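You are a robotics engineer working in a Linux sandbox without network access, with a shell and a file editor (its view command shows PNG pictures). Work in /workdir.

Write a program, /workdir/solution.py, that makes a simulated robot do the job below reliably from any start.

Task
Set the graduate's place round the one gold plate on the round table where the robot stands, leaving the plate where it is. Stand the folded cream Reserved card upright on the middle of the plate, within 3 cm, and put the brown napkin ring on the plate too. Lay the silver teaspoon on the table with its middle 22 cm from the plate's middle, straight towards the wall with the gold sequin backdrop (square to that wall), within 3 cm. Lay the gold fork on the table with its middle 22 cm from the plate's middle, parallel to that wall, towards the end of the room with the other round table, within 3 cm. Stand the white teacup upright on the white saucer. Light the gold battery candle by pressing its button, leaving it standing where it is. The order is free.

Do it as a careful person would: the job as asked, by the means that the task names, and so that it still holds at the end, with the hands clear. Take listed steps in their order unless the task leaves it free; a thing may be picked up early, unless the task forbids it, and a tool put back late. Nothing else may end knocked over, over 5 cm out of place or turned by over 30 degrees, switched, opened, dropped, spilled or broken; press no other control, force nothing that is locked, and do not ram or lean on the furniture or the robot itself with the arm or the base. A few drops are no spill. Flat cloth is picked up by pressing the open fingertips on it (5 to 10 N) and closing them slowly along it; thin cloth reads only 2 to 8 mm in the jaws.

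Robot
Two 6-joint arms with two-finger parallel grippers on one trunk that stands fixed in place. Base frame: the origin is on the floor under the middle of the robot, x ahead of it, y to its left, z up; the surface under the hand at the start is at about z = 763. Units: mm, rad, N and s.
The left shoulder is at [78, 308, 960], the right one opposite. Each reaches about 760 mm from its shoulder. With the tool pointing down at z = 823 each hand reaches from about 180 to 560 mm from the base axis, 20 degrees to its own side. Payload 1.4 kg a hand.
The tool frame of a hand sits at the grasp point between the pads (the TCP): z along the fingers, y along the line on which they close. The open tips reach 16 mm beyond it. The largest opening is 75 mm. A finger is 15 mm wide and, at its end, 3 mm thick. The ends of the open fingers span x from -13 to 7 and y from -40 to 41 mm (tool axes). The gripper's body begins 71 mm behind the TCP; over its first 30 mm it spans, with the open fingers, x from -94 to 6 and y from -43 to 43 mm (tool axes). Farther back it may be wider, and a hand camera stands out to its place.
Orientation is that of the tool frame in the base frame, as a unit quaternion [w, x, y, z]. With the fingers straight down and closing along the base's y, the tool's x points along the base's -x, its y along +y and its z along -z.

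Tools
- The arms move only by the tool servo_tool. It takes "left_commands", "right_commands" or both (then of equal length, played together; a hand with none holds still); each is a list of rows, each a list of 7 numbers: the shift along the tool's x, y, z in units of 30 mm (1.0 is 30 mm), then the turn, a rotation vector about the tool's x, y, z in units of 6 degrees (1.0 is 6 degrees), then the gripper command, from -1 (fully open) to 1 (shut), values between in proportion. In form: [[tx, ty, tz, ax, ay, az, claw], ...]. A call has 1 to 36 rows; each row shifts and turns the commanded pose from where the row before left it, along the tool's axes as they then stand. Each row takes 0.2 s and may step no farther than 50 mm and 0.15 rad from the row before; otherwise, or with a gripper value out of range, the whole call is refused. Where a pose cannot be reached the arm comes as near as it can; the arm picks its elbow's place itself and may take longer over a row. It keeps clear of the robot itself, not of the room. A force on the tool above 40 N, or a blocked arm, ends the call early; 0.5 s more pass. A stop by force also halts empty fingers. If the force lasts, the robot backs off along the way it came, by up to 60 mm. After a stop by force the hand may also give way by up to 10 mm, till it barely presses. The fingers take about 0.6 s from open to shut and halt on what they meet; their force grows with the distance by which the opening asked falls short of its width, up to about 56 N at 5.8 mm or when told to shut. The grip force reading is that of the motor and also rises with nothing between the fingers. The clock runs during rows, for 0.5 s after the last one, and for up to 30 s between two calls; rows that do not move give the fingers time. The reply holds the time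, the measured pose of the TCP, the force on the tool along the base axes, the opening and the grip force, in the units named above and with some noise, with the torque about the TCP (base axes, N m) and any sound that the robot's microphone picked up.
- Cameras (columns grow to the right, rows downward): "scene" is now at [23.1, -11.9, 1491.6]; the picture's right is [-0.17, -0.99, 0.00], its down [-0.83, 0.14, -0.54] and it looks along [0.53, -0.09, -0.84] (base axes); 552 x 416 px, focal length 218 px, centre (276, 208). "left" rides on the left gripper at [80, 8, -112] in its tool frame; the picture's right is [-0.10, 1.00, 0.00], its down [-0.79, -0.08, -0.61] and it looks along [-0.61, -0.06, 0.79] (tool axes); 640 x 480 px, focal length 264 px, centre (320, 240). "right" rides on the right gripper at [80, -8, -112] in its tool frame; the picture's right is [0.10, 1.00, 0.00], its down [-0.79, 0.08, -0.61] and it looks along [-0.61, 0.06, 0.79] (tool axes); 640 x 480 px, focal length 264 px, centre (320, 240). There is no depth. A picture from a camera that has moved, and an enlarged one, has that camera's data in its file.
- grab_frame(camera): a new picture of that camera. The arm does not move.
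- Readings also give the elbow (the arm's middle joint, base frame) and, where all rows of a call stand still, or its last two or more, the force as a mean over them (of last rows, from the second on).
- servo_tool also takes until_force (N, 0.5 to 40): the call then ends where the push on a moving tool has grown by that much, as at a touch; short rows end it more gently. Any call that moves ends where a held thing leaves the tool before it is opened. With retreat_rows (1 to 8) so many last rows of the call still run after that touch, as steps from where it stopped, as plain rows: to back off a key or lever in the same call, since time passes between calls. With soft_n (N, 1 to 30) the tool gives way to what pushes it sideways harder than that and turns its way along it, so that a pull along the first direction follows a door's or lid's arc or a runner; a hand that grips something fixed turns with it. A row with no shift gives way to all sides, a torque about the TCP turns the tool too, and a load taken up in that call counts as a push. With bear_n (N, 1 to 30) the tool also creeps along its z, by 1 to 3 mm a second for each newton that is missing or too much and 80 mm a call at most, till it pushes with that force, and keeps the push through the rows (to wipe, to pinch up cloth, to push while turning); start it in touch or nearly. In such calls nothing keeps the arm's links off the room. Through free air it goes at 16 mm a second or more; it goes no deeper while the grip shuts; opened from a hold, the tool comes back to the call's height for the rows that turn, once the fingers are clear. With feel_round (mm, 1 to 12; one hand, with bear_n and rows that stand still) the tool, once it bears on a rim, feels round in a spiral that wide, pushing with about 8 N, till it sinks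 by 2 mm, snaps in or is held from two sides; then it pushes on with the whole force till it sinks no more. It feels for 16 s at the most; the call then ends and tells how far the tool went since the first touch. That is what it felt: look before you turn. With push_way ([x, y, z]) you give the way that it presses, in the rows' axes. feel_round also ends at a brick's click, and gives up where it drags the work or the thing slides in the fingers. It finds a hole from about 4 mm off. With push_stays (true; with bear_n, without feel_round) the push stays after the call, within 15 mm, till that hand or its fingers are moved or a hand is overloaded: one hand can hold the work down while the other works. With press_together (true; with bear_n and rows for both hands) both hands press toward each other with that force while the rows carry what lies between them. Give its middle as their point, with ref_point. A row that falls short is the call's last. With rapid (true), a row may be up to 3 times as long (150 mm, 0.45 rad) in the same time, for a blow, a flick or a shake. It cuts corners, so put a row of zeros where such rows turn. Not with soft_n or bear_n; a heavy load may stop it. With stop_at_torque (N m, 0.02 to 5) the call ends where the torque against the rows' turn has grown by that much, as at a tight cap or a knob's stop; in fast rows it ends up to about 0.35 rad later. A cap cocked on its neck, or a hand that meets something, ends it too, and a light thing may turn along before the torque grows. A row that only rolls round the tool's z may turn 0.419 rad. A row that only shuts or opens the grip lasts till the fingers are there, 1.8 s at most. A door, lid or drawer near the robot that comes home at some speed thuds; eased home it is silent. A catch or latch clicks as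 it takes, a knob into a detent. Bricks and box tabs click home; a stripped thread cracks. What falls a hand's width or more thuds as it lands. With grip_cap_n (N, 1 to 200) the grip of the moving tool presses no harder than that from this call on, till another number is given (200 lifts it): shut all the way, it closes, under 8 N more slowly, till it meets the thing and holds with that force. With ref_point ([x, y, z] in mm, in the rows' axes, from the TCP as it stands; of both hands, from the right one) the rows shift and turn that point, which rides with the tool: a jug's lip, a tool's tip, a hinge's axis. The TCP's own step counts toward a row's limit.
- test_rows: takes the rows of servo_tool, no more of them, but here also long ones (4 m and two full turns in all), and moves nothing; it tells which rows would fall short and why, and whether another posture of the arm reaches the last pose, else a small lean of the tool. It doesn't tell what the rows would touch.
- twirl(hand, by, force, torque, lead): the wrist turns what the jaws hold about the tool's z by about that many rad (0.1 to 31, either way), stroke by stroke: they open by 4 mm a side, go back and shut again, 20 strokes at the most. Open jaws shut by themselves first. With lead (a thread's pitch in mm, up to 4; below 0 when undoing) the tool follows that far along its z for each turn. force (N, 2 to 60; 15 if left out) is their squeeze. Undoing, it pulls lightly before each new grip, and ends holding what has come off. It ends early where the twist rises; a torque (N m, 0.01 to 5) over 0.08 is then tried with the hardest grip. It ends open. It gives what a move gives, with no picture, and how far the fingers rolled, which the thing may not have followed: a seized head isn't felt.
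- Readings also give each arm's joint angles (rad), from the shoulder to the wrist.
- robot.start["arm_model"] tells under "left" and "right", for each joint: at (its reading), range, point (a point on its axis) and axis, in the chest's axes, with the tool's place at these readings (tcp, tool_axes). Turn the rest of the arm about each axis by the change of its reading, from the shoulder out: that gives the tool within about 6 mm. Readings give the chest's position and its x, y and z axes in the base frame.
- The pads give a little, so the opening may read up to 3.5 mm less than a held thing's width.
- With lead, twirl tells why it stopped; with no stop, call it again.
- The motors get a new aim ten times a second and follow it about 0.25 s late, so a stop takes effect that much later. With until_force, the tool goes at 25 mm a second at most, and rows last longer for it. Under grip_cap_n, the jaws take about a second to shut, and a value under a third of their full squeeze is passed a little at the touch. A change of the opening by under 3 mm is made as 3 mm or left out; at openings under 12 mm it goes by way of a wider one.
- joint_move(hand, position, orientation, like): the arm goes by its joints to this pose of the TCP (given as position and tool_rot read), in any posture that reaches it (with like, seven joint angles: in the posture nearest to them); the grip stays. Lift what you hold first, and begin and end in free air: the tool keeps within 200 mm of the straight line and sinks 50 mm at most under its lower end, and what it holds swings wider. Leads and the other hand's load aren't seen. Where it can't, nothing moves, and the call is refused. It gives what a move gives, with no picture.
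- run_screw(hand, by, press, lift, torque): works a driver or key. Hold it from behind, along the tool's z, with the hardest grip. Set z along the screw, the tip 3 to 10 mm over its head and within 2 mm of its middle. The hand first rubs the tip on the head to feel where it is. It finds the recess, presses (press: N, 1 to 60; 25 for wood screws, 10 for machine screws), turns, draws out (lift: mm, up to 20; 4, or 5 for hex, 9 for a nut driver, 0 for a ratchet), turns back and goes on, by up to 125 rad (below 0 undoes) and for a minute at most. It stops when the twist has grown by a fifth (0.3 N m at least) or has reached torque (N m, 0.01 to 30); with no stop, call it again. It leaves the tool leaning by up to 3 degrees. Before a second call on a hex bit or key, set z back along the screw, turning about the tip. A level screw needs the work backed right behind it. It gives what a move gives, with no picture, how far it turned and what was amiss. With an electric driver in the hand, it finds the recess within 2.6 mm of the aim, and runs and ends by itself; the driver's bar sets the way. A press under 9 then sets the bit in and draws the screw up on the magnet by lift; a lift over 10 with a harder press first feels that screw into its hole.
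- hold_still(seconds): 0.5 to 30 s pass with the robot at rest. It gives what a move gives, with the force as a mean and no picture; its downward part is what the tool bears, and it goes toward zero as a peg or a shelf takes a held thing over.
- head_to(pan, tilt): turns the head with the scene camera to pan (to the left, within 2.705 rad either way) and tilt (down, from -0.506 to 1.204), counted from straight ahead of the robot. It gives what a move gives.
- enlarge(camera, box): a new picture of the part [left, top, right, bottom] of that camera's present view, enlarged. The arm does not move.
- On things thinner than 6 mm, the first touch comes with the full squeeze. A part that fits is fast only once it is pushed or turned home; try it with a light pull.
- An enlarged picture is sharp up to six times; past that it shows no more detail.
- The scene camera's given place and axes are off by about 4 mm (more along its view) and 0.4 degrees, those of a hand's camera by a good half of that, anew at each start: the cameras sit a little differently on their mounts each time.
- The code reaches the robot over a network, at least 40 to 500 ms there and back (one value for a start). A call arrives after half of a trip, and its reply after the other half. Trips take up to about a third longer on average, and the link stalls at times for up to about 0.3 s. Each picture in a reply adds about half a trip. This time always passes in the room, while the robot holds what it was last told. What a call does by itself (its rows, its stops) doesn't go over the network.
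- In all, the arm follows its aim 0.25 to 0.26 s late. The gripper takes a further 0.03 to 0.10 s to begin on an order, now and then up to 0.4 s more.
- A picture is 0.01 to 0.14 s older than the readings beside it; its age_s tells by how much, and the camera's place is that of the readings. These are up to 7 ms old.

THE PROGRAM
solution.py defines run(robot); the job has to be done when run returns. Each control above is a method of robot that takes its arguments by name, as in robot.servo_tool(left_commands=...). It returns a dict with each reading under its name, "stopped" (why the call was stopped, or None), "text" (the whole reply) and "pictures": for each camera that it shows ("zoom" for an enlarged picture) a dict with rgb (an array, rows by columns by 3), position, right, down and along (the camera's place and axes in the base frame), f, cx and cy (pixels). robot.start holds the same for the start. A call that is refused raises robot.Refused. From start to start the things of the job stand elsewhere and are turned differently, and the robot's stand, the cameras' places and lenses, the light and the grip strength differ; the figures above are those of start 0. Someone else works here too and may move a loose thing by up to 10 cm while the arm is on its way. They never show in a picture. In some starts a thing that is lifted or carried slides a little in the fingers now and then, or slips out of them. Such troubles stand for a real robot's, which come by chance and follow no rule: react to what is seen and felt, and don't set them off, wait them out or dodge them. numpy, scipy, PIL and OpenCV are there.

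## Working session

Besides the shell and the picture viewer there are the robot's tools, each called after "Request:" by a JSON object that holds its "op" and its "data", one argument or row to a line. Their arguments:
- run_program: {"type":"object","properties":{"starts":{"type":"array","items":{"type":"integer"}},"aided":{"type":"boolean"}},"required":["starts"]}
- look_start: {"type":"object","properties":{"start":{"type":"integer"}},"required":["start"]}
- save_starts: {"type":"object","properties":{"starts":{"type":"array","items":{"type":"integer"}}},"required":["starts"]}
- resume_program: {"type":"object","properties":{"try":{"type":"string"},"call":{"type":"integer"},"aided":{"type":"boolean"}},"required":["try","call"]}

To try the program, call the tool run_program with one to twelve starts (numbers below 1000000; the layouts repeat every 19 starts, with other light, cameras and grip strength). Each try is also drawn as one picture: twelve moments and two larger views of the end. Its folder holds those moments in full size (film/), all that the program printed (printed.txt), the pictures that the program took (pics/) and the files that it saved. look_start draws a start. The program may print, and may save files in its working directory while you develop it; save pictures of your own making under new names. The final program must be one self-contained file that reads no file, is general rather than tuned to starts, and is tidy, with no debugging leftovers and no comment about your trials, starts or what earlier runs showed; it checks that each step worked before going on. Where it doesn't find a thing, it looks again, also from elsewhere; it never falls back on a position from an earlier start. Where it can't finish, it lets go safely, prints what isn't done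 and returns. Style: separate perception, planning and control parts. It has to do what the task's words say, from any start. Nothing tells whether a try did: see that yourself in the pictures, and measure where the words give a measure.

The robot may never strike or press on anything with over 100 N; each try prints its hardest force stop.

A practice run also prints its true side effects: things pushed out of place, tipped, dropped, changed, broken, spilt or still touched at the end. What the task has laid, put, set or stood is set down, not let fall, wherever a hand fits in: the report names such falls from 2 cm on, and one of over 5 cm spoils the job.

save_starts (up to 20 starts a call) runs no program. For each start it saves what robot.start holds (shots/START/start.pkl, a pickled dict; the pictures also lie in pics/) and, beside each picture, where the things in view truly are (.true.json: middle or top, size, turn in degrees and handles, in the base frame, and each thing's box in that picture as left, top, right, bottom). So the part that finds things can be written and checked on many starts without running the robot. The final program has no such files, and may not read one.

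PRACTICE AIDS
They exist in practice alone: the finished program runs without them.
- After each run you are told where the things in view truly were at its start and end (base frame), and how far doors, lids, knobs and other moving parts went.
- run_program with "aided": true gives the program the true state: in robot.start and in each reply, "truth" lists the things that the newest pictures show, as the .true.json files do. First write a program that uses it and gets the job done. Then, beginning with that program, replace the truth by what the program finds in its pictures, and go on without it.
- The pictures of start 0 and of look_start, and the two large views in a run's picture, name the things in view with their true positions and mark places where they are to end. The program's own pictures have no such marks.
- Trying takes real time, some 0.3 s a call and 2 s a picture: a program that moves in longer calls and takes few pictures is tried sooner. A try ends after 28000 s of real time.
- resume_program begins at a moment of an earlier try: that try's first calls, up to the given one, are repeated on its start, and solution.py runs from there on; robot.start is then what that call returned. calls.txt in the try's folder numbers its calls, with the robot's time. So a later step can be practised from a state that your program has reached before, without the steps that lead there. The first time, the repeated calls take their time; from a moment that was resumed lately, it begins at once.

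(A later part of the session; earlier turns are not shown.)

Request:
{"op": "run_program", "data": {
  "starts": [20,19,22,32]
}}

```text
start 20: the program ran to its end; ended at 398 s after 234 calls; force stops 0; side effects: none; picture: runs/011_start20/film.png
truly, at the start (base frame, mm): table card middle [488.0, 45.0, 791.0], turned 0.0 degrees; charger top [361.0, -177.0, 767.0], turned -135.0 degrees; teaspoon middle [347.0, -417.0, 770.0], turned 0.0 degrees; front round table top [955.0, -177.0, 763.0], turned -135.0 degrees; fork middle [496.0, 253.0, 771.0], turned 0.0 degrees; napkin ring middle [633.0, 156.0, 777.0], turned -17.0 degrees; teacup middle [497.0, -646.0, 794.0], turned -62.0 degrees; gold candle button middle [561.0, -170.0, 858.0], slid to -0.0 (shut 0.0, open 2.0); charger plate middle [361.0, -177.0, 772.0], turned -135.0 degrees; battery candle middle [580.0, -170.0, 825.0], turned -90.0 degrees; saucer middle [590.0, -468.0, 773.0], turned -35.0 degrees
truly, at the end (base frame, mm): table card middle [364.0, -177.0, 795.0], turned 0.0 degrees; charger top [361.0, -177.0, 767.0], turned -135.0 degrees; teaspoon middle [517.0, -333.0, 770.0], turned 19.0 degrees; front round table top [955.0, -177.0, 763.0], turned -135.0 degrees; fork middle [517.0, -23.0, 771.0], turned -31.0 degrees; napkin ring middle [351.0, -108.0, 781.0], turned -52.0 degrees; teacup middle [600.0, -473.0, 800.0], turned -58.0 degrees; saucer top [590.0, -468.0, 769.0], turned -35.0 degrees; gold candle button middle [561.0, -170.0, 858.0], slid to -0.0 (shut 0.0, open 2.0)
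truly, parts that move: gold candle button slides from 0 (shut) to 2 (open) mm: -0 at the start, -0 to 1.2 on the way, -0 at the end
the candle is not where it was
[]

start 19: the program ran to its end; ended at 329 s after 234 calls; force stops 0; side effects: none; picture: runs/011_start19/film.png
truly, at the start (base frame, mm): table card middle [586.0, 103.0, 791.0], turned 0.0 degrees; charger top [431.0, -106.0, 767.0], turned -135.0 degrees; teaspoon middle [397.0, -424.0, 770.0], turned 0.0 degrees; front round table top [1025.0, -106.0, 763.0], turned -135.0 degrees; fork middle [478.0, 232.0, 771.0], turned 0.0 degrees; napkin ring middle [756.0, 261.0, 777.0], turned -43.0 degrees; teacup middle [495.0, -572.0, 794.0], turned 146.0 degrees; saucer top [647.0, -384.0, 769.0], turned 137.0 degrees; gold candle button middle [632.0, -99.0, 858.0], slid to -0.0 (shut 0.0, open 2.0); charger plate middle [431.0, -106.0, 772.0], turned -135.0 degrees; battery candle middle [651.0, -99.0, 825.0], turned -90.0 degrees
truly, at the end (base frame, mm): table card middle [439.0, -108.0, 795.0], turned -10.0 degrees; teaspoon middle [589.0, -260.0, 770.0], turned 20.0 degrees; front round table top [1025.0, -106.0, 763.0], turned -135.0 degrees; fork middle [589.0, 49.0, 771.0], turned -40.0 degrees; napkin ring middle [447.0, -38.0, 781.0], turned -103.0 degrees; teacup middle [636.0, -380.0, 800.0], turned 143.0 degrees; gold candle button middle [632.0, -99.0, 858.0], slid to -0.0 (shut 0.0, open 2.0)
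truly, parts that move: gold candle button slides from 0 (shut) to 2 (open) mm: -0 at the start, -0 to 1.4 on the way, -0 at the end
the candle is not where it was
the candle is not where it was
[]

start 22: the program ran to its end; ended at 366 s after 214 calls; force stops 0; side effects: none; picture: runs/011_start22/film.png
truly, at the start (base frame, mm): table card middle [460.0, 53.0, 791.0], turned 0.0 degrees; charger top [361.0, -177.0, 767.0], turned -135.0 degrees; teaspoon middle [306.0, -460.0, 770.0], turned 0.0 degrees; front round table top [955.0, -177.0, 763.0], turned -135.0 degrees; fork middle [532.0, 222.0, 771.0], turned 0.0 degrees; napkin ring middle [643.0, 156.0, 777.0], turned 4.0 degrees; teacup middle [465.0, -593.0, 794.0], turned 71.0 degrees; gold candle button middle [561.0, -170.0, 858.0], slid to -0.0 (shut 0.0, open 2.0); charger plate middle [361.0, -177.0, 772.0], turned -135.0 degrees; battery candle middle [580.0, -170.0, 825.0], turned -90.0 degrees; saucer middle [568.0, -419.0, 773.0], turned 152.0 degrees
truly, at the end (base frame, mm): table card middle [363.0, -177.0, 795.0], turned 1.0 degrees; charger top [361.0, -177.0, 767.0], turned -135.0 degrees; teaspoon middle [517.0, -330.0, 770.0], turned 30.0 degrees; front round table top [955.0, -177.0, 763.0], turned -135.0 degrees; fork middle [520.0, -23.0, 771.0], turned -30.0 degrees; napkin ring middle [356.0, -109.0, 781.0], turned -34.0 degrees; teacup middle [574.0, -411.0, 800.0], turned 76.0 degrees; saucer top [568.0, -419.0, 769.0], turned 152.0 degrees; gold candle button middle [561.0, -170.0, 858.0], slid to -0.0 (shut 0.0, open 2.0)
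truly, parts that move: gold candle button slides from 0 (shut) to 2 (open) mm: -0 at the start, -0 to 1.1 on the way, -0 at the end
[]

start 32: the program ran to its end; ended at 343 s after 223 calls; force stops 0; side effects: none; picture: runs/011_start32/film.png
truly, at the start (base frame, mm): table card middle [564.0, 0.0, 791.0], turned 0.0 degrees; charger top [396.0, -212.0, 767.0], turned -135.0 degrees; teaspoon middle [382.0, -453.0, 770.0], turned 0.0 degrees; front round table top [990.0, -212.0, 763.0], turned -135.0 degrees; fork middle [477.0, 235.0, 771.0], turned 0.0 degrees; napkin ring middle [672.0, 83.0, 777.0], turned 148.0 degrees; teacup middle [521.0, -679.0, 794.0], turned -91.0 degrees; gold candle button middle [596.0, -205.0, 858.0], slid to -0.0 (shut 0.0, open 2.0); charger plate middle [396.0, -212.0, 772.0], turned -135.0 degrees; battery candle middle [615.0, -205.0, 825.0], turned -90.0 degrees
truly, at the end (base frame, mm): table card middle [403.0, -212.0, 795.0], turned -9.0 degrees; charger top [396.0, -212.0, 767.0], turned -135.0 degrees; teaspoon middle [552.0, -366.0, 770.0], turned 17.0 degrees; front round table top [990.0, -212.0, 763.0], turned -135.0 degrees; fork middle [553.0, -62.0, 771.0], turned -41.0 degrees; napkin ring middle [409.0, -146.0, 781.0], turned 95.0 degrees; teacup middle [679.0, -562.0, 800.0], turned -97.0 degrees; saucer top [674.0, -549.0, 769.0], turned -148.0 degrees; gold candle button middle [596.0, -205.0, 858.0], slid to -0.0 (shut 0.0, open 2.0)
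truly, parts that move: gold candle button slides from 0 (shut) to 2 (open) mm: -0 at the start, -0 to 0.6 on the way, -0 at the end
[]
```

```bash
cd /workdir && grep -H "SETBACK\|LIT\|SOUND\|STOP\|TEXT\|real\|lower" runs/011_*/log.txt | sed 's/runs.011_//; s/.log.txt//' | cut -c1-170; grep -n -B12 -A3 "SETBACK" runs/011_start19/log.txt | cut -c1-170 | head -50
```

```text
start19:   lower -> False [-1.5  1.  -6.5]
start19:   lower -> False [ 0.5  1.6 -4.2]
start19:   lower -> False [-1.7 -0.7 -1.7]
start19:   lower -> False [ 1.1 -0.2 -3.1]
start19:   lower -> True [-1.1  1.   0.4]
start19:   lower -> True [ 3.2  0.9 -0.4]
start19:   lower -> True [ 0.4  0.8 -2.2]
start19:   lower -> True [ 0.8  1.5 -2.2]
start19:   lower -> False [ 0.4 -2.3  0.4]
start19:   lower -> True [ 2.5  0.1 13.3]
start19:LIT 197 False
start19:SETBACK the candle is not where it was
start19:LIT 206 False
start19:SETBACK the candle is not where it was
start19:LIT 215 False
start19:   SOUND 228 heard: click
start19:   lower -> True [ 2.4  1.7 -0.3]
start19:LIT 234 True
start19:real 451 s
start20:   lower -> False [ 0.1 -1.1  0.8]
start20:   lower -> False [ 0.6 -0.7 -3.4]
start20:   lower -> False [-1.8  2.1 -1.5]
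start20:   lower -> False [ 0.6  0.8 -3. ]
start20:   lower -> True [-1.2  1.9  2.5]
start20:   lower -> True [ 0.4 -1.4 -0.8]
start20:   lower -> True [ 1.   0.8 -1.7]
start20:   lower -> True [ 1.4 -1.2 -1.9]
start20:   lower -> False [-1.6  1.9 -0.8]
start20:   lower -> True [2.2 0.3 7.5]
start20:LIT 207 False
start20:SETBACK the candle is not where it was
start20:LIT 216 False
start20:   SOUND 228 heard: click
start20:   lower -> True [1.3 1.  0.7]
start20:LIT 234 True
start20:real 543 s
start22:   lower -> False [ 1.5 -0.6 -0.3]
start22:   lower -> True [ 1.4 -2.6  1. ]
start22:   lower -> False [-2.5  0.  -1.4]
start22:   lower -> False [ 0.7  0.8 -4. ]
start22:   lower -> True [-2.3  1.6  0.4]
start22:   lower -> True [2.1 0.1 0. ]
start22:   lower -> True [ 1.6 -1.7 -0. ]
start22:   lower -> True [ 1.1  1.1 -1.9]
start22:   lower -> False [-2.   1.8 -1.1]
start22:   lower -> True [ 0.5 -2.5  6.5]
start22:LIT 197 False
start22:   SOUND 208 heard: click
start22:   lower -> True [ 0.4  1.8 -0.1]
start22:LIT 214 True
start22:real 481 s
start32:   lower -> False [-2.4 -0.5 -3.8]
start32:   lower -> False [ 0.3 -0.4 -4.3]
start32:   lower -> False [0.8 1.7 1. ]
start32:   lower -> True [ 4.3  1.8 -0.1]
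start32:   lower -> True [-0.4  0.9  0. ]
start32:   lower -> True [ 2.6 -1.1  1.3]
start32:   lower -> True [-2.7  1.6 -1.6]
start32:   lower -> True [ 0.2 -0.2 -2.6]
start32:   lower -> False [-1.6 -0.3 -1.2]
start32:   lower -> True [ 2.8 -3.1 12.9]
start32:LIT 204 False
start32:   SOUND 217 heard: click
start32:   lower -> True [ 3.2  2.1 -0.7]
start32:LIT 223 True
start32:real 458 s
162-    188 r at [ 622. -421.  822.  -30.   31.   -4.] miss [ 1.9 -2.   2.7] lead [-0.   1.1  1.2  0.5] m 0.24 w 4.7
163-    189 r at [ 622. -420.  821.  -30.   31.   -4.] miss [ 1.4 -1.   3.2] lead [0.4 1.7 0.6 1.9] m 0.25 w 4.7
164-   lower -> True [ 2.5  0.1 13.3]
165-    191 open w 27.8
166-    192 r at [ 625. -419.  872.  -30.   31.   -3.] miss [3.9 0.1 8.3] lead [ 0.2 -0.4 -0.5  0.4] m 0.19 w 27.8
167-    193 r at [ 151. -550.  986.  -68.   15.   -0.] miss [0.6 0.2 1.2] lead [-0.4 -0.4  0.3  0.3] m 0.42 w 27.8
168-   confirm 196 cup 0.43 [ 640.5 -389. ] -> (0.5, array([ 640.5, -388.9, -132. ]))
169-SURVEY 196 plate[ 427.6 -105.9    4.9] candle[ 645.5 -100.1 -178.7] saucer[ 641.8 -383.9   -2.3] card[ 434.8 -108.7  349.9] ring[441.9 -38.5 305.6] fork[584.2  48.1 3
170-LIT 197 False
171-    198 open w 0.0
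172-    199 r at [627. -99. 944.  30.  50.  -0.] miss [1.9 1.8 2.6] lead [ 0.   0.5  0.1 -0.5] m 0.35 w 0.0
173-   look 201 innov [ 0.5  0.1  0.1 -1.3  1.6  0.5] fork:0.24[ 0.8 -0.9]
174:SETBACK the candle is not where it was
175-    202 r at [ 148. -548.  983.  -68.   15.    0.] miss [-1.6  2.3 -2.3] lead [-0.3 -0.4  0.2  0.3] m 0.42 w 0.0
176-   confirm 205 candle 0.73 [ 645.5 -100.1] -> (0.83, array([ 645.6, -100. , -180. ]))
177-SURVEY 205 plate[ 427.6 -105.9    4.9] candle[ 645.6 -100.  -180. ] saucer[ 641.8 -383.9   -2.3] card[ 434.8 -108.7  349.9] ring[441.9 -38.5 305.6] fork[584.2  48.1 3
178-LIT 206 False
179-    207 open w 0.0
180-    208 r at [627. -98. 944.  30.  50.  -0.] miss [1.5 2.2 2.9] lead [-0.   0.6 -0.1 -0.4] m 0.34 w 0.0
181-   look 210 innov [ 0.1  0.  -0.  -0.4  0.2 -0.1] fork:0.27[ 0.5 -0.7]
182:SETBACK the candle is not where it was
183-    211 r at [ 148. -549.  982.  -68.   15.    0.] miss [-1.8  0.8 -3.3] lead [-0.1 -0.5  0.1  0.7] m 0.43 w 0.0
184-   confirm 214 candle 0.72 [ 645.6 -100. ] -> (0.84, array([ 645.6, -100. , -180. ]))
185-SURVEY 214 plate[ 427.6 -105.9    4.9] candle[ 645.6 -100.  -180. ] saucer[ 641.8 -383.9   -2.3] card[ 434.8 -108.7  349.9] ring[441.9 -38.5 305.6] fork[584.2  48.1 3
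```

```bash
cd /workdir; ls; ls src dev; wc -l src/*; cat src/a_head.py src/b_shapes.py
```

```text
dev
pics
runs
shots
solution.py
src
start0
dev:
build.py
kin.py
lib.py
pic.py
probe_fric.py
probe_lib.py
s.png
sheet.py
sheet0.png
sheet1.png
study.pkl
study.py
study2.py
study3.py
t_cup.py
t_fric.py
t_hand.py
t_kin.py
t_plan.py
t_ring.py
t_room.py
t_scene.py
t_tips.py
t_tips2.py
truth.py
vis.py
wrap.py

src:
a_head.py
b_shapes.py
c_see.py
d_room.py
e_linkage.py
f_handeye.py
g_plan.py
h_control.py
i_job.py
   49 src/a_head.py
  127 src/b_shapes.py
  322 src/c_see.py
   56 src/d_room.py
   98 src/e_linkage.py
  238 src/f_handeye.py
  208 src/g_plan.py
  123 src/h_control.py
  165 src/i_job.py
 1386 total
"""Sets the graduate's place round the gold plate.

Parts: shapes (what the things and the hand look like), perception (finding them in pictures),
planning (grasps, goals and routes), control (moving the arms) and the job itself.
Lengths are in mm and angles in rad. A thing's pose is (x, y, yaw). A hand's stance is
(x, y, z, yaw, lean, cant): the place of its fingertips, where it heads, how far the fingers
lean forward and how far the jaws are canted sideways.
"""
from dataclasses import dataclass, field
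from functools import cache

import cv2
import numpy as np
from scipy.ndimage import map_coordinates
from scipy.optimize import least_squares
from scipy.spatial.transform import Rotation

TABLE = 763.0
DEG = np.pi / 180


def heading(angle):
    return np.stack([np.cos(angle), np.sin(angle)], -1)


def bearing(vector):
    return np.arctan2(vector[..., 1], vector[..., 0])


def wrapped(angle, period=2 * np.pi):
    return (angle + period / 2) % period - period / 2


def distance(a, b):
    return np.linalg.norm(np.asarray(a)[..., :2] - np.asarray(b)[..., :2], axis=-1)


def dot(a, b):
    return (a * b).sum(-1)


def ramp(value, zero, one):
    return np.clip((value - zero) / (one - zero), 0, 1)


def turn(rotvec):
    return Rotation.from_rotvec(rotvec).as_matrix()


# ======================================================================== shapes

def rounds(*rings, count=36):
    """Points on level circles, each given as (radius, height)."""
    around = heading(np.arange(count) * 2 * np.pi / count)
    return np.vstack([np.c_[radius * around, np.full(count, height)] for radius, height in rings])


def strip(stations):
    """Quadrilaterals along x, through stations given as (x, y, half width, height)."""
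    return [np.array([[x, y + side * half, z] for x, y, half, z in pair for side in (-1, 1)])
            for pair in zip(stations, stations[1:])]


def block(xs, ys, zs):
    return np.array([[x, y, z] for x in xs for y in ys for z in zs], float)


def densely(parts, spacing):
    """Points about `spacing` apart that fill the lines between each part's corners."""
    points = []
    for part in parts:
        steps = int(np.ptp(part, axis=0).max() / spacing) + 2
        points += [part, np.linspace(part[:, None], part[None], steps).reshape(-1, 3)]
    points = np.vstack(points)
    return points[np.unique(np.round(points / spacing), axis=0, return_index=True)[1]]


@dataclass
class Outline:
    """Convex parts whose joint silhouette stands out in one tone of a picture."""
    tone: str
    band: float
    parts: list


@dataclass
class Shape:
    """Outlines to find a thing by, and upright walls that enclose it.

    A wall (half length, radius, half thickness, height) runs at its radius round a stretch of the thing's x axis.
    """
    outlines: list
    walls: list = field(default_factory=list)
    period: float = 0.0
    least_score: float = 0.45

    @property
    def points(self):
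        return np.vstack([part for outline in self.outlines for part in outline.parts])


FLOORS = {'table': 0.0, 'plate': 4.0, 'saucer': 6.0}
PLATE_RADIUS, CUP_RADIUS, CUP_HEIGHT = 165.5, 41.0, 61.0
BUTTON_OFFSET, BUTTON_HEIGHT = 19.0, 98.0

FORK_BODY = [(-93, 0, 2, 1.5), (-90, 0, 6.5, 1.5), (-82, 0, 9.5, 2), (-42, 0, 7.2, 7), (-7, 0, 4, 11),
             (12, 0, 3.3, 12), (22, 0, 5.7, 9), (34, 0, 11, 4), (42, 0, 12.3, 2), (54, 0, 12.3, 3)]
FORK_TINES = [[(54, 10 * k, 2.2, 3), (74, 9.8 * k, 1.6, 8.5), (93, 9.5 * k, 0.6, 16)]
              for k in (-1, -1 / 3, 1 / 3, 1)]
SPOON_BODY = [(-70, 0, 2, 2), (-66, 0, 4.5, 2), (-42, 0, 4.6, 4), (-4, 0, 3, 10), (24, 0, 2, 13),
              (29, 0, 9, 11.5), (37, 0, 13.3, 10.5), (47, 0, 14.5, 10), (58, 0, 12, 10.5),
              (66, 0, 7, 11.5), (70, 0, 2, 12)]
CUP_HANDLE = np.array([[45, 0, 50], [54, 0, 52], [62, 0, 48], [65, 0, 39], [61, 0, 29], [50, 0, 22], [36, 0, 18.0]])
CARD_FACES = [np.array([[x, y, z] for x in (-45, 45) for y, z in ((side * 22.5, 0), (0, 56))])
              for side in (-1, 1)]

SHAPES = {
    'plate': Shape([Outline('gold', 12, [rounds((PLATE_RADIUS, 17), count=90)])], [(0, 142, 25, 18), (0, 112, 12, 11)]),
    'candle': Shape([Outline('gold', 8, [rounds((37.2, 2), (37.2, 96), (34.5, 100))])],
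                    [(0, 0, 38, 100), (0, 0, 8, 124)]),
    'card': Shape([Outline('cream', 6, CARD_FACES)], [(34, 0, 24, 19), (38, 0, 16, 38), (43, 0, 8, 56)], np.pi),
    'ring': Shape([Outline('brown', 6, [rounds((22.6, 0.5), (22.6, 27.5))])], [(0, 0, 23, 28)]),
    'mirrored ring': Shape([Outline('dark', 6, [rounds((22.6, -18), (22.6, 27.5))])], [(0, 0, 23, 28)]),
    'fork': Shape([Outline('brass', 5, sum(map(strip, [FORK_BODY] + FORK_TINES), []))],
                  [(83, 0, 12, 16)], 2 * np.pi),
    'spoon': Shape([Outline('steel', 4, strip(SPOON_BODY))], [(57, 0, 14, 14)], 2 * np.pi, 0.35),
    'saucer': Shape([Outline('china', 8, [rounds((75, 19), count=60)])], [(0, 0, 75, 20)], 0, 0.35),
    'cup': Shape([Outline('china', 8, [rounds((42.8, 61), (40.5, 37), (32, 17), (20, 0))]),
                  Outline('shade', 3, [rounds((40, 61))])], [(0, 0, 44, 62), (0, 0, 69, 56)], 0, 0.3),
    'flame': Shape([], [(0, 0, 5, 124)]),
    'button': Shape([Outline('shine', 2.5, [rounds((7.3, BUTTON_HEIGHT), count=20)])], [], 0, 0.25),
}


@dataclass
class Thing:
    """A thing at its pose, standing `lift` above the table. With no score it is only believed to be there."""
    kind: str
    pose: np.ndarray
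    lift: float = 0.0
    score: float = 0.0

    @property
    def shape(self):
        return SHAPES['mirrored ring' if self.kind == 'ring' and self.lift == FLOORS['plate'] else self.kind]

    @property
    def xy(self):
        return self.pose[:2]

    def at(self, pose):
        return Thing(self.kind, np.array(pose, float), self.lift, self.score)

    def placed(self, points):
        """Points of the thing's own frame, in the base frame."""
        cos, sin = heading(self.pose[2])
        axes = np.array([[cos, sin, 0], [-sin, cos, 0], [0, 0, 1]])
        return points @ axes + [*self.xy, TABLE + self.lift]


TIP = np.array([6.0, 0.0, 16.0])
WRIST_PARTS = [block((-94, 7), (-46, 46), (-101, -50)), block((-74, -14), (-30, 30), (-185, -101))]
CAMERA_PARTS = [block((-14, 75), (-12, 12), (-125, -115)),
                np.array([[x, y, z] for x, z in ((100, -120), (86, -104), (72, -118), (83, -134))
                          for y in (-20, 20)], float)]
OPEN_FINGER_EDGES = np.array([[[-27.7, 37.5, -15], [-11.5, 37.5, 8]], [[7, 39.6, 12], [7, 41.8, 0]],
                              [[7, 42.5, -8], [7, 51.7, -32]]])


def finger_parts(opening):
    """The two fingers in the tool frame."""
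    profile = ((7, 16, 2.5), (-4, 16, 2.5), (-46, -32, 15), (-46, -52, 24), (7, -52, 24))
    return [np.array([[x, side * (opening / 2 + depth), z] for x, z, thick in profile for depth in (0, thick)])
            for side in (-1, 1)]
```

```bash
cd /workdir; cat src/c_see.py src/d_room.py
```

```text
# ======================================================================== perception

@dataclass
class Camera:
    """A pinhole camera; the columns of `axes` are the picture's right, its down and the view."""
    position: np.ndarray
    axes: np.ndarray
    focal: float
    centre: np.ndarray

    @staticmethod
    def of(picture):
        axes = np.column_stack([picture['right'], picture['down'], picture['along']])
        return Camera(np.array(picture['position'], float), Rotation.from_matrix(axes).as_matrix(),
                      picture['f'], np.array([picture['cx'], picture['cy']]))

    def depth(self, points):
        return (points - self.position) @ self.axes[:, 2]

    def project(self, points):
        local = (points - self.position) @ self.axes
        return self.centre + self.focal * local[..., :2] / np.maximum(local[..., 2:], 1.0)

    def rays(self, pixels):
        return ((pixels - self.centre) / self.focal) @ self.axes[:, :2].T + self.axes[:, 2]

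    def on_level(self, pixels, z):
        rays = self.rays(pixels)
        return self.position + rays * (z - self.position[2]) / rays[..., 2:]

    def moved(self, error, pivot):
        """The camera turned by error[:3] about the pivot and shifted by error[3:]."""
        rotation = turn(error[:3])
        return Camera(pivot + rotation @ (self.position - pivot) + error[3:], rotation @ self.axes,
                      self.focal, self.centre)


def blurred(image, sigma):
    return cv2.GaussianBlur(image, (0, 0), sigma)


def disc(radius):
    return cv2.getStructuringElement(cv2.MORPH_ELLIPSE, (2 * radius + 1,) * 2)


def silhouette(polygons, size):
    """A mask of the convex hulls of the given sets of pixels."""
    mask = np.zeros(size, np.uint8)
    for pixels in polygons:
        hull = cv2.convexHull(np.round(np.clip(pixels - 0.5, -2e4, 2e4) * 8).astype(np.int32))
        cv2.fillConvexPoly(mask, hull, 1, shift=3)
    return mask


def sample(image, pixels, outside=np.nan):
    return map_coordinates(image, [pixels[..., 1] - 0.5, pixels[..., 0] - 0.5], order=1, cval=outside)


class View:
    """A picture as log brightness and warmth (log red over blue), both counted from the cloth."""

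    def __init__(self, picture):
        self.camera = Camera.of(picture)
        rgb = picture['rgb'].astype(np.float32)
        logs = np.log(blurred(rgb, 0.6) + 4)
        light, warmth = logs.mean(2), logs[..., 0] - logs[..., 2]
        glare = blurred(rgb.max(2), 1.0) > 248
        bright = ~glare & (light > np.percentile(light[~glare], 55))
        values = blurred(warmth, 1.5)[bright]
        cloth = np.percentile(values, 15)
        for _ in range(8):
            alike = abs(values - cloth) < 0.015
            cloth = values[alike].mean()
        self.light = light - np.median(light[bright][alike])
        self.warmth = warmth - cloth
        self.warmth[glare & (self.warmth < max(0.0, -cloth) + 0.05)] = 0
        self.size = light.shape
        self.hidden = np.zeros(self.size, bool)
        self.tones = {}

    def hide(self, polygons, margin):
        self.hidden |= cv2.dilate(silhouette(polygons, self.size), disc(margin)) > 0

    def tone(self, name, scale):
        """How much each pixel looks like the named material, 0 to 1; scale is in pixels a mm."""
        key = name, round(np.log(scale) * 4)
        if key not in self.tones:
            self.tones[key] = self._tone(name, scale).astype(np.float32)
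        return self.tones[key]

    def _tone(self, name, scale):
        light, warmth = self.light, self.warmth
        if name == 'gold':
            return ramp(warmth, 0.05, 0.7)
        if name == 'brass':
            return ramp(warmth, 0.04, 0.4)
        if name == 'cream':
            return ramp(warmth, 0.04, 0.2) * ramp(warmth, 0.7, 0.4) * ramp(light, 0.3, 0.1)
        if name == 'brown':
            return ramp(np.exp(light), 0.85, 0.4) * ramp(cv2.dilate(warmth, disc(2)), 0.03, 0.2)
        if name == 'dark':
            return ramp(np.exp(light), 0.7, 0.35) * ramp(warmth, 0.15, 0.35)
        if name == 'china':
            coloured = cv2.dilate(blurred(warmth, 1.0), disc(2))
            return ramp(blurred(warmth, 1.2), 0.008, 0.042) * ramp(coloured, 0.2, 0.12) * ramp(light, -1.0, -0.7)
        if name == 'steel':
            reach = max(2, round(16 * scale))
            darker = cv2.morphologyEx(np.minimum(light, 0.03), cv2.MORPH_BLACKHAT, disc(reach))
            darker = cv2.morphologyEx(darker, cv2.MORPH_CLOSE, disc(max(1, round(2 * scale))))
            return ramp(darker, 0.1, 0.55) * ramp(warmth, 0.45, 0.25)
        contrast = light - blurred(light, 4 * scale)
        return ramp(contrast, -0.08, 0.08) if name == 'shine' else ramp(contrast, 0.08, -0.08)


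def middle_and_scale(camera, thing):
    middle = thing.placed(thing.shape.points).mean(0)
    return middle, camera.focal / max(camera.depth(middle), 30.0)


def match(view, camera, thing, span):
    """The best fit of the thing's outlines among shifts by up to `span` mm, as a scored Thing."""
    middle, scale = middle_and_scale(camera, thing)
    placed = [[thing.placed(part) for part in outline.parts] for outline in thing.shape.outlines]
    points = np.vstack(sum(placed, []))
    if camera.depth(points).min() < 25:
        return thing.at(thing.pose)
    pixels = camera.project(points)
    corners = camera.project(middle + block((-span, span), (-span, span), (0,))) - camera.project(middle)
    reach = np.clip(np.ceil(abs(corners).max(0)), 1, 110).astype(int)
    pad = int(max(outline.band for outline in thing.shape.outlines) * scale) + 3
    low, high = np.floor(pixels.min(0)).astype(int) - pad, np.ceil(pixels.max(0)).astype(int) + pad
    first, last = np.maximum(low - reach, 0), np.minimum(high + reach, view.size[::-1])
    if (last <= first).any() or (high - low).max() > 1200:
        return thing.at(thing.pose)
    window = np.s_[first[1]:last[1], first[0]:last[0]]
    before, after = first - (low - reach), high + reach - last
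    scores = 0
    for outline, parts in zip(thing.shape.outlines, placed):
        inside = silhouette([camera.project(part) - low for part in parts], tuple(high - low)[::-1])
        band = disc(max(2, round(outline.band * scale)))
        inner, outer = inside - cv2.erode(inside, band), cv2.dilate(inside, band) - inside
        template = (inner / max(inner.sum(), 1) - outer / max(outer.sum(), 1)).astype(np.float32)
        patch = np.where(view.hidden[window], 0.25, view.tone(outline.tone, scale)[window]) - 0.25
        patch = np.pad(patch.astype(np.float32), ((before[1], after[1]), (before[0], after[0])))
        scores = scores + cv2.matchTemplate(patch, template, cv2.TM_CCORR) / len(placed)
    _, score, _, best = cv2.minMaxLoc(scores)
    xy = thing.xy + (camera.on_level(camera.project(middle) + best - reach, middle[2]) - middle)[:2]
    return Thing(thing.kind, np.r_[xy, thing.pose[2]], thing.lift, score)


def best_of(things):
    return max(things, key=lambda thing: thing.score)


def match_near(view, camera, thing, span, twist):
    """Like match, also over turns by up to `twist`."""
    thing = Thing(thing.kind, thing.pose, thing.lift)
    turns = np.linspace(-twist, twist, 2 * int(twist / (3 * DEG)) + 1) if thing.shape.period else [0.0]
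    return best_of(match(view, camera, thing.at(thing.pose + [0, 0, angle]), span) for angle in turns)


def match_over(view, camera, kind, lift, places, span, allowed):
    """The best allowed fit at any yaw, within `span` of any of the places."""
    shape = SHAPES[kind]
    yaws = np.arange(0, shape.period, 6 * DEG) if shape.period else [0.0]
    found = [Thing(kind, np.zeros(3), lift)]
    for place in places:
        middle, _ = middle_and_scale(camera, Thing(kind, np.r_[place, 0], lift))
        pixel = camera.project(middle)
        if (pixel > -40).all() and (pixel < np.add(view.size[::-1], 40)).all():
            fits = (match(view, camera, Thing(kind, np.r_[place, yaw], lift), span) for yaw in yaws)
            found.append(best_of([found[0], *filter(allowed, fits)]))
    leaders = sorted(found, key=lambda thing: -thing.score)[:3]
    finer = (match_near(view, camera, thing, 12, 6 * DEG) for thing in leaders if thing.score > 0)
    return best_of([found[0], *filter(allowed, finer)])


def contour(camera, thing, outline, spacing=4.0):
    """Points on the silhouette, in the thing's frame, with their outward normals in the picture."""
    points, normals, owners, hulls = [], [], [], []
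    for part in outline.parts:
        part = part[camera.depth(thing.placed(part)) > 25]
        if len(part) < 3:
            continue
        pixels = camera.project(thing.placed(part))
        order = cv2.convexHull(pixels.astype(np.float32), returnPoints=False)[:, 0]
        following = np.roll(order, -1)
        sides = pixels[following] - pixels[order]
        lengths = np.linalg.norm(sides, axis=1) + 1e-9
        outward = np.c_[sides[:, 1], -sides[:, 0]] / lengths[:, None]
        ends = np.r_[0, np.cumsum(np.minimum(lengths, 400))]
        along = np.interp(np.arange(spacing / 2, ends[-1], spacing), ends, np.arange(len(ends)))
        side, share = along.astype(int), (along % 1)[:, None]
        points.append(part[order[side]] * (1 - share) + part[following[side]] * share)
        normals.append(outward[side])
        owners.append(np.full(len(side), len(hulls)))
        hulls.append((outward, (outward * pixels[order]).sum(1)))
    if not points:
        return np.zeros((0, 3)), np.zeros((0, 2))
    points, normals, owners = map(np.concatenate, (points, normals, owners))
    beside = camera.project(thing.placed(points)) + 0.7 * normals
    free = np.ones(len(points), bool)
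    for index, (outward, offsets) in enumerate(hulls):
        free &= (owners == index) | (beside @ outward.T > offsets).any(1)
    return points[free], normals[free]


def in_sight(view, camera, thing):
    """For points along the thing's contour, whether they should show in the view."""
    points, _ = contour(camera, thing, thing.shape.outlines[0])
    if not len(points) or middle_and_scale(camera, thing)[1] < 0.55:
        return np.zeros(1, bool)
    return sample(view.hidden.astype(np.float32), camera.project(thing.placed(points)), 1) < 0.5


def steepest_drop(image, pixels, normals, reach):
    """Where the image falls most along each normal, and by how much (NaN where out of sight)."""
    steps = np.arange(-reach - 1.5, reach + 1.6, 0.5)
    profile = sample(image, pixels[:, None] + steps[:, None] * normals[:, None])
    drop, offsets = profile[:, :-6] - profile[:, 6:], steps[3:-3]
    unseen, drop = np.isnan(drop[:, len(offsets) // 2]), np.nan_to_num(drop)
    peak = (drop * (1 - 0.3 * abs(offsets) / reach)).argmax(1)
    height = drop[np.arange(len(peak)), peak]
    weights = np.maximum(drop - 0.6 * height[:, None], 0) * (abs(offsets - offsets[peak, None]) <= 2)
    offset = weights @ offsets / (weights.sum(1) + 1e-9)
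    return pixels + offset[:, None] * normals, np.where(unseen, np.nan, height)


def edges(view, camera, thing, reach):
    """Contour points, their normals and the edge pixels found for them; none if most are missing."""
    _, scale = middle_and_scale(camera, thing)
    results = []
    for outline in thing.shape.outlines:
        points, normals = contour(camera, thing, outline)
        image = np.where(view.hidden, np.nan, view.tone(outline.tone, scale))
        results.append((points, normals, *steepest_drop(image, camera.project(thing.placed(points)), normals, reach)))
    points, normals, found, height = map(np.concatenate, zip(*results))
    good = height > 0.25
    good &= good.sum() > 0.3 * np.isfinite(height).sum()
    return points[good], normals[good], found[good]


@dataclass
class Doubt:
    """What is known of a camera's error about a pivot: its mean and covariance."""
    pivot: np.ndarray
    mean: np.ndarray
    covariance: np.ndarray


def fit(view, things, priors, reaches, doubt=None):
    """Fits the things' poses, and the camera's error if in doubt, to the edges in the view.

    Each prior is (pose, spread in mm). Returns the things, the camera's doubt after the fit
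    and, for each thing, how many edge points agree with it.
    """
    doubt = doubt or Doubt(np.zeros(3), np.zeros(6), np.eye(6) * 1e-12)
    root = np.linalg.cholesky(doubt.covariance)
    centres = np.array([pose for pose, _ in priors])
    spreads = np.array([[spread, spread, spread / 50] for _, spread in priors])
    poses = np.array([thing.pose for thing in things])
    state = np.r_[np.zeros(6), ((poses - centres) / spreads).ravel()]

    def unpack(state):
        camera = view.camera.moved(doubt.mean + root @ state[:6], doubt.pivot)
        return camera, [thing.at(pose) for thing, pose in zip(things, centres + state[6:].reshape(-1, 3) * spreads)]

    def misses(state):
        camera, placed = unpack(state)
        return [((camera.project(thing.placed(points)) - pixels) * normals).sum(1)
                for thing, (points, normals, pixels) in zip(placed, seen)]

    def residuals(state):
        miss = np.concatenate(misses(state))
        return np.r_[np.sign(miss) * slack * np.sqrt(np.log1p((miss / slack) ** 2)) / (1.5 * slack), state]

    for reach in reaches:
        camera, placed = unpack(state)
        slack = max(0.8, reach / 6)
        seen = [edges(view, camera, thing, min(reach, 6) if thing.score else reach) for thing in placed]
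        solution = least_squares(residuals, state, max_nfev=12)
        state = solution.x
    covariance = root @ np.linalg.inv(solution.jac.T @ solution.jac)[:6, :6] @ root.T
    agreeing = [int((abs(miss) < 1.5).sum()) for miss in misses(state)]
    return unpack(state)[1], Doubt(doubt.pivot, doubt.mean + root @ state[:6], covariance), agreeing


def sharpened(view, thing):
    """The thing with its pose fitted to the edges in a view from a trusted camera."""
    return fit(view, [thing], [(thing.pose, 15.0)], (5, 3, 2))[0][0]


def with_handle(view, cup):
    """The cup, turned so that its yaw points to its handle."""
    project = view.camera.project
    body = cv2.dilate(silhouette([project(cup.placed(cup.shape.points))], view.size), disc(2)).astype(np.float32)
    china = view.tone('china', middle_and_scale(view.camera, cup)[1])
    line = densely([CUP_HANDLE[index:index + 2] for index in range(len(CUP_HANDLE) - 1)], 2)

    def evidence(cup):
        pixels = project(cup.placed(line))
        beside = np.maximum(*(sample(china, project(cup.placed(line * [1.1, 0, 1] + [0, side, 0])), 0)
                              for side in (-12, 12)))
        shows = 1 - sample(body, pixels, 1)
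        return shows @ (sample(china, pixels, 0) - 0.5 * beside - 0.15) / np.sqrt(shows.sum() + 1)

    return max((cup.at([*cup.xy, yaw]) for yaw in np.arange(-np.pi, np.pi, 4 * DEG)), key=evidence)


def with_button(view, candle):
    """The candle, turned so that its yaw points to its button, or None if that does not show."""
    button = best_of(match(view, view.camera, Thing('button', np.r_[candle.xy + BUTTON_OFFSET * heading(yaw), 0]), 2.5)
                     for yaw in np.arange(-np.pi, np.pi, 12 * DEG))
    return candle.at([*candle.xy, bearing(button.xy - candle.xy)]) if button.score > button.shape.least_score else None


def is_lit(view, candle):
    """Whether the candle's flame is brighter than the cloth."""
    flame = view.camera.project(candle.placed(block((-2, 0, 2), (-2, 0, 2), (106, 110, 114))))
    return np.median(sample(view.light, flame, -1)) > 0.02


def long_axis(pictures):
    """The direction, modulo a half turn, of the room's longest level lines (lights and rails)."""
    angles, weights = [], []
    for picture in pictures:
        segments = cv2.createLineSegmentDetector().detect(cv2.cvtColor(picture['rgb'], cv2.COLOR_RGB2GRAY))[0]
        if segments is None:
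            continue
        rays = Camera.of(picture).rays(segments.reshape(-1, 2, 2) + 0.5)
        rays /= np.linalg.norm(rays, axis=2, keepdims=True)
        normals = np.cross(rays[:, 0], rays[:, 1])
        normals = normals[abs(normals[:, 2]) > 0.3 * np.linalg.norm(normals, axis=1)]
        angles.append(bearing(normals) + np.pi / 2)
        weights.append((normals[:, :2] ** 2).sum(1))
    angles, weights = np.concatenate(angles), np.concatenate(weights)
    misses = wrapped(angles[None] - angles[:, None], np.pi)
    votes = weights * (abs(misses) < 2.5 * DEG)
    best = votes.sum(1).argmax()
    return angles[best] + np.average(misses[best], weights=votes[best])


def backdrop_bearing(views):
    """Where most of the gold at about eye height lies, or None."""
    bearings = []
    for view in views:
        rows, columns = np.nonzero(view.warmth > 0.7)
        rays = view.camera.rays(np.c_[columns, rows] + 0.5)
        slope = rays[:, 2] / np.linalg.norm(rays[:, :2], axis=1)
        bearings.append(bearing(rays[(slope > -0.25) & (slope < 0)]))
    bearings = np.concatenate(bearings)
    return bearing(heading(bearings).sum(0)) if len(bearings) > 300 else None


def other_table_bearing(views, radius=750.0):
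    """Where a distant round top at table height stands out best, or None."""
    around = heading(np.arange(0, 2 * np.pi, 1.0 * DEG))
    places = np.vstack([np.c_[away * around, np.full(len(around), TABLE)] for away in np.arange(2200, 7000, 100)])
    inner, outer = rounds((0.45 * radius, 0), (0.85 * radius, 0), count=16), rounds((1.25 * radius, 0), count=24)
    scores = np.zeros(len(places))
    for view in views:
        inside, outside = (sample(view.light, view.camera.project(places[:, None] + ring)) for ring in (inner, outer))
        contrast = np.percentile(inside, 25, axis=1) - np.percentile(outside, 70, axis=1)
        scores = np.fmax(scores, contrast * (view.camera.depth(places) > 1500))
    return bearing(places[scores.argmax()]) if scores.max() > 0.05 else None


def room_directions(pictures):
    """Bearings square to the backdrop's wall and along it to the other table, or None."""
    views = [View(picture) for picture in pictures]
    backdrop, other_table = backdrop_bearing(views), other_table_bearing(views)
    if backdrop is None or other_table is None:
        return None
    axis = long_axis(pictures)
    return (backdrop + wrapped(axis + np.pi / 2 - backdrop, np.pi),
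            other_table + wrapped(axis - other_table, np.pi))
```

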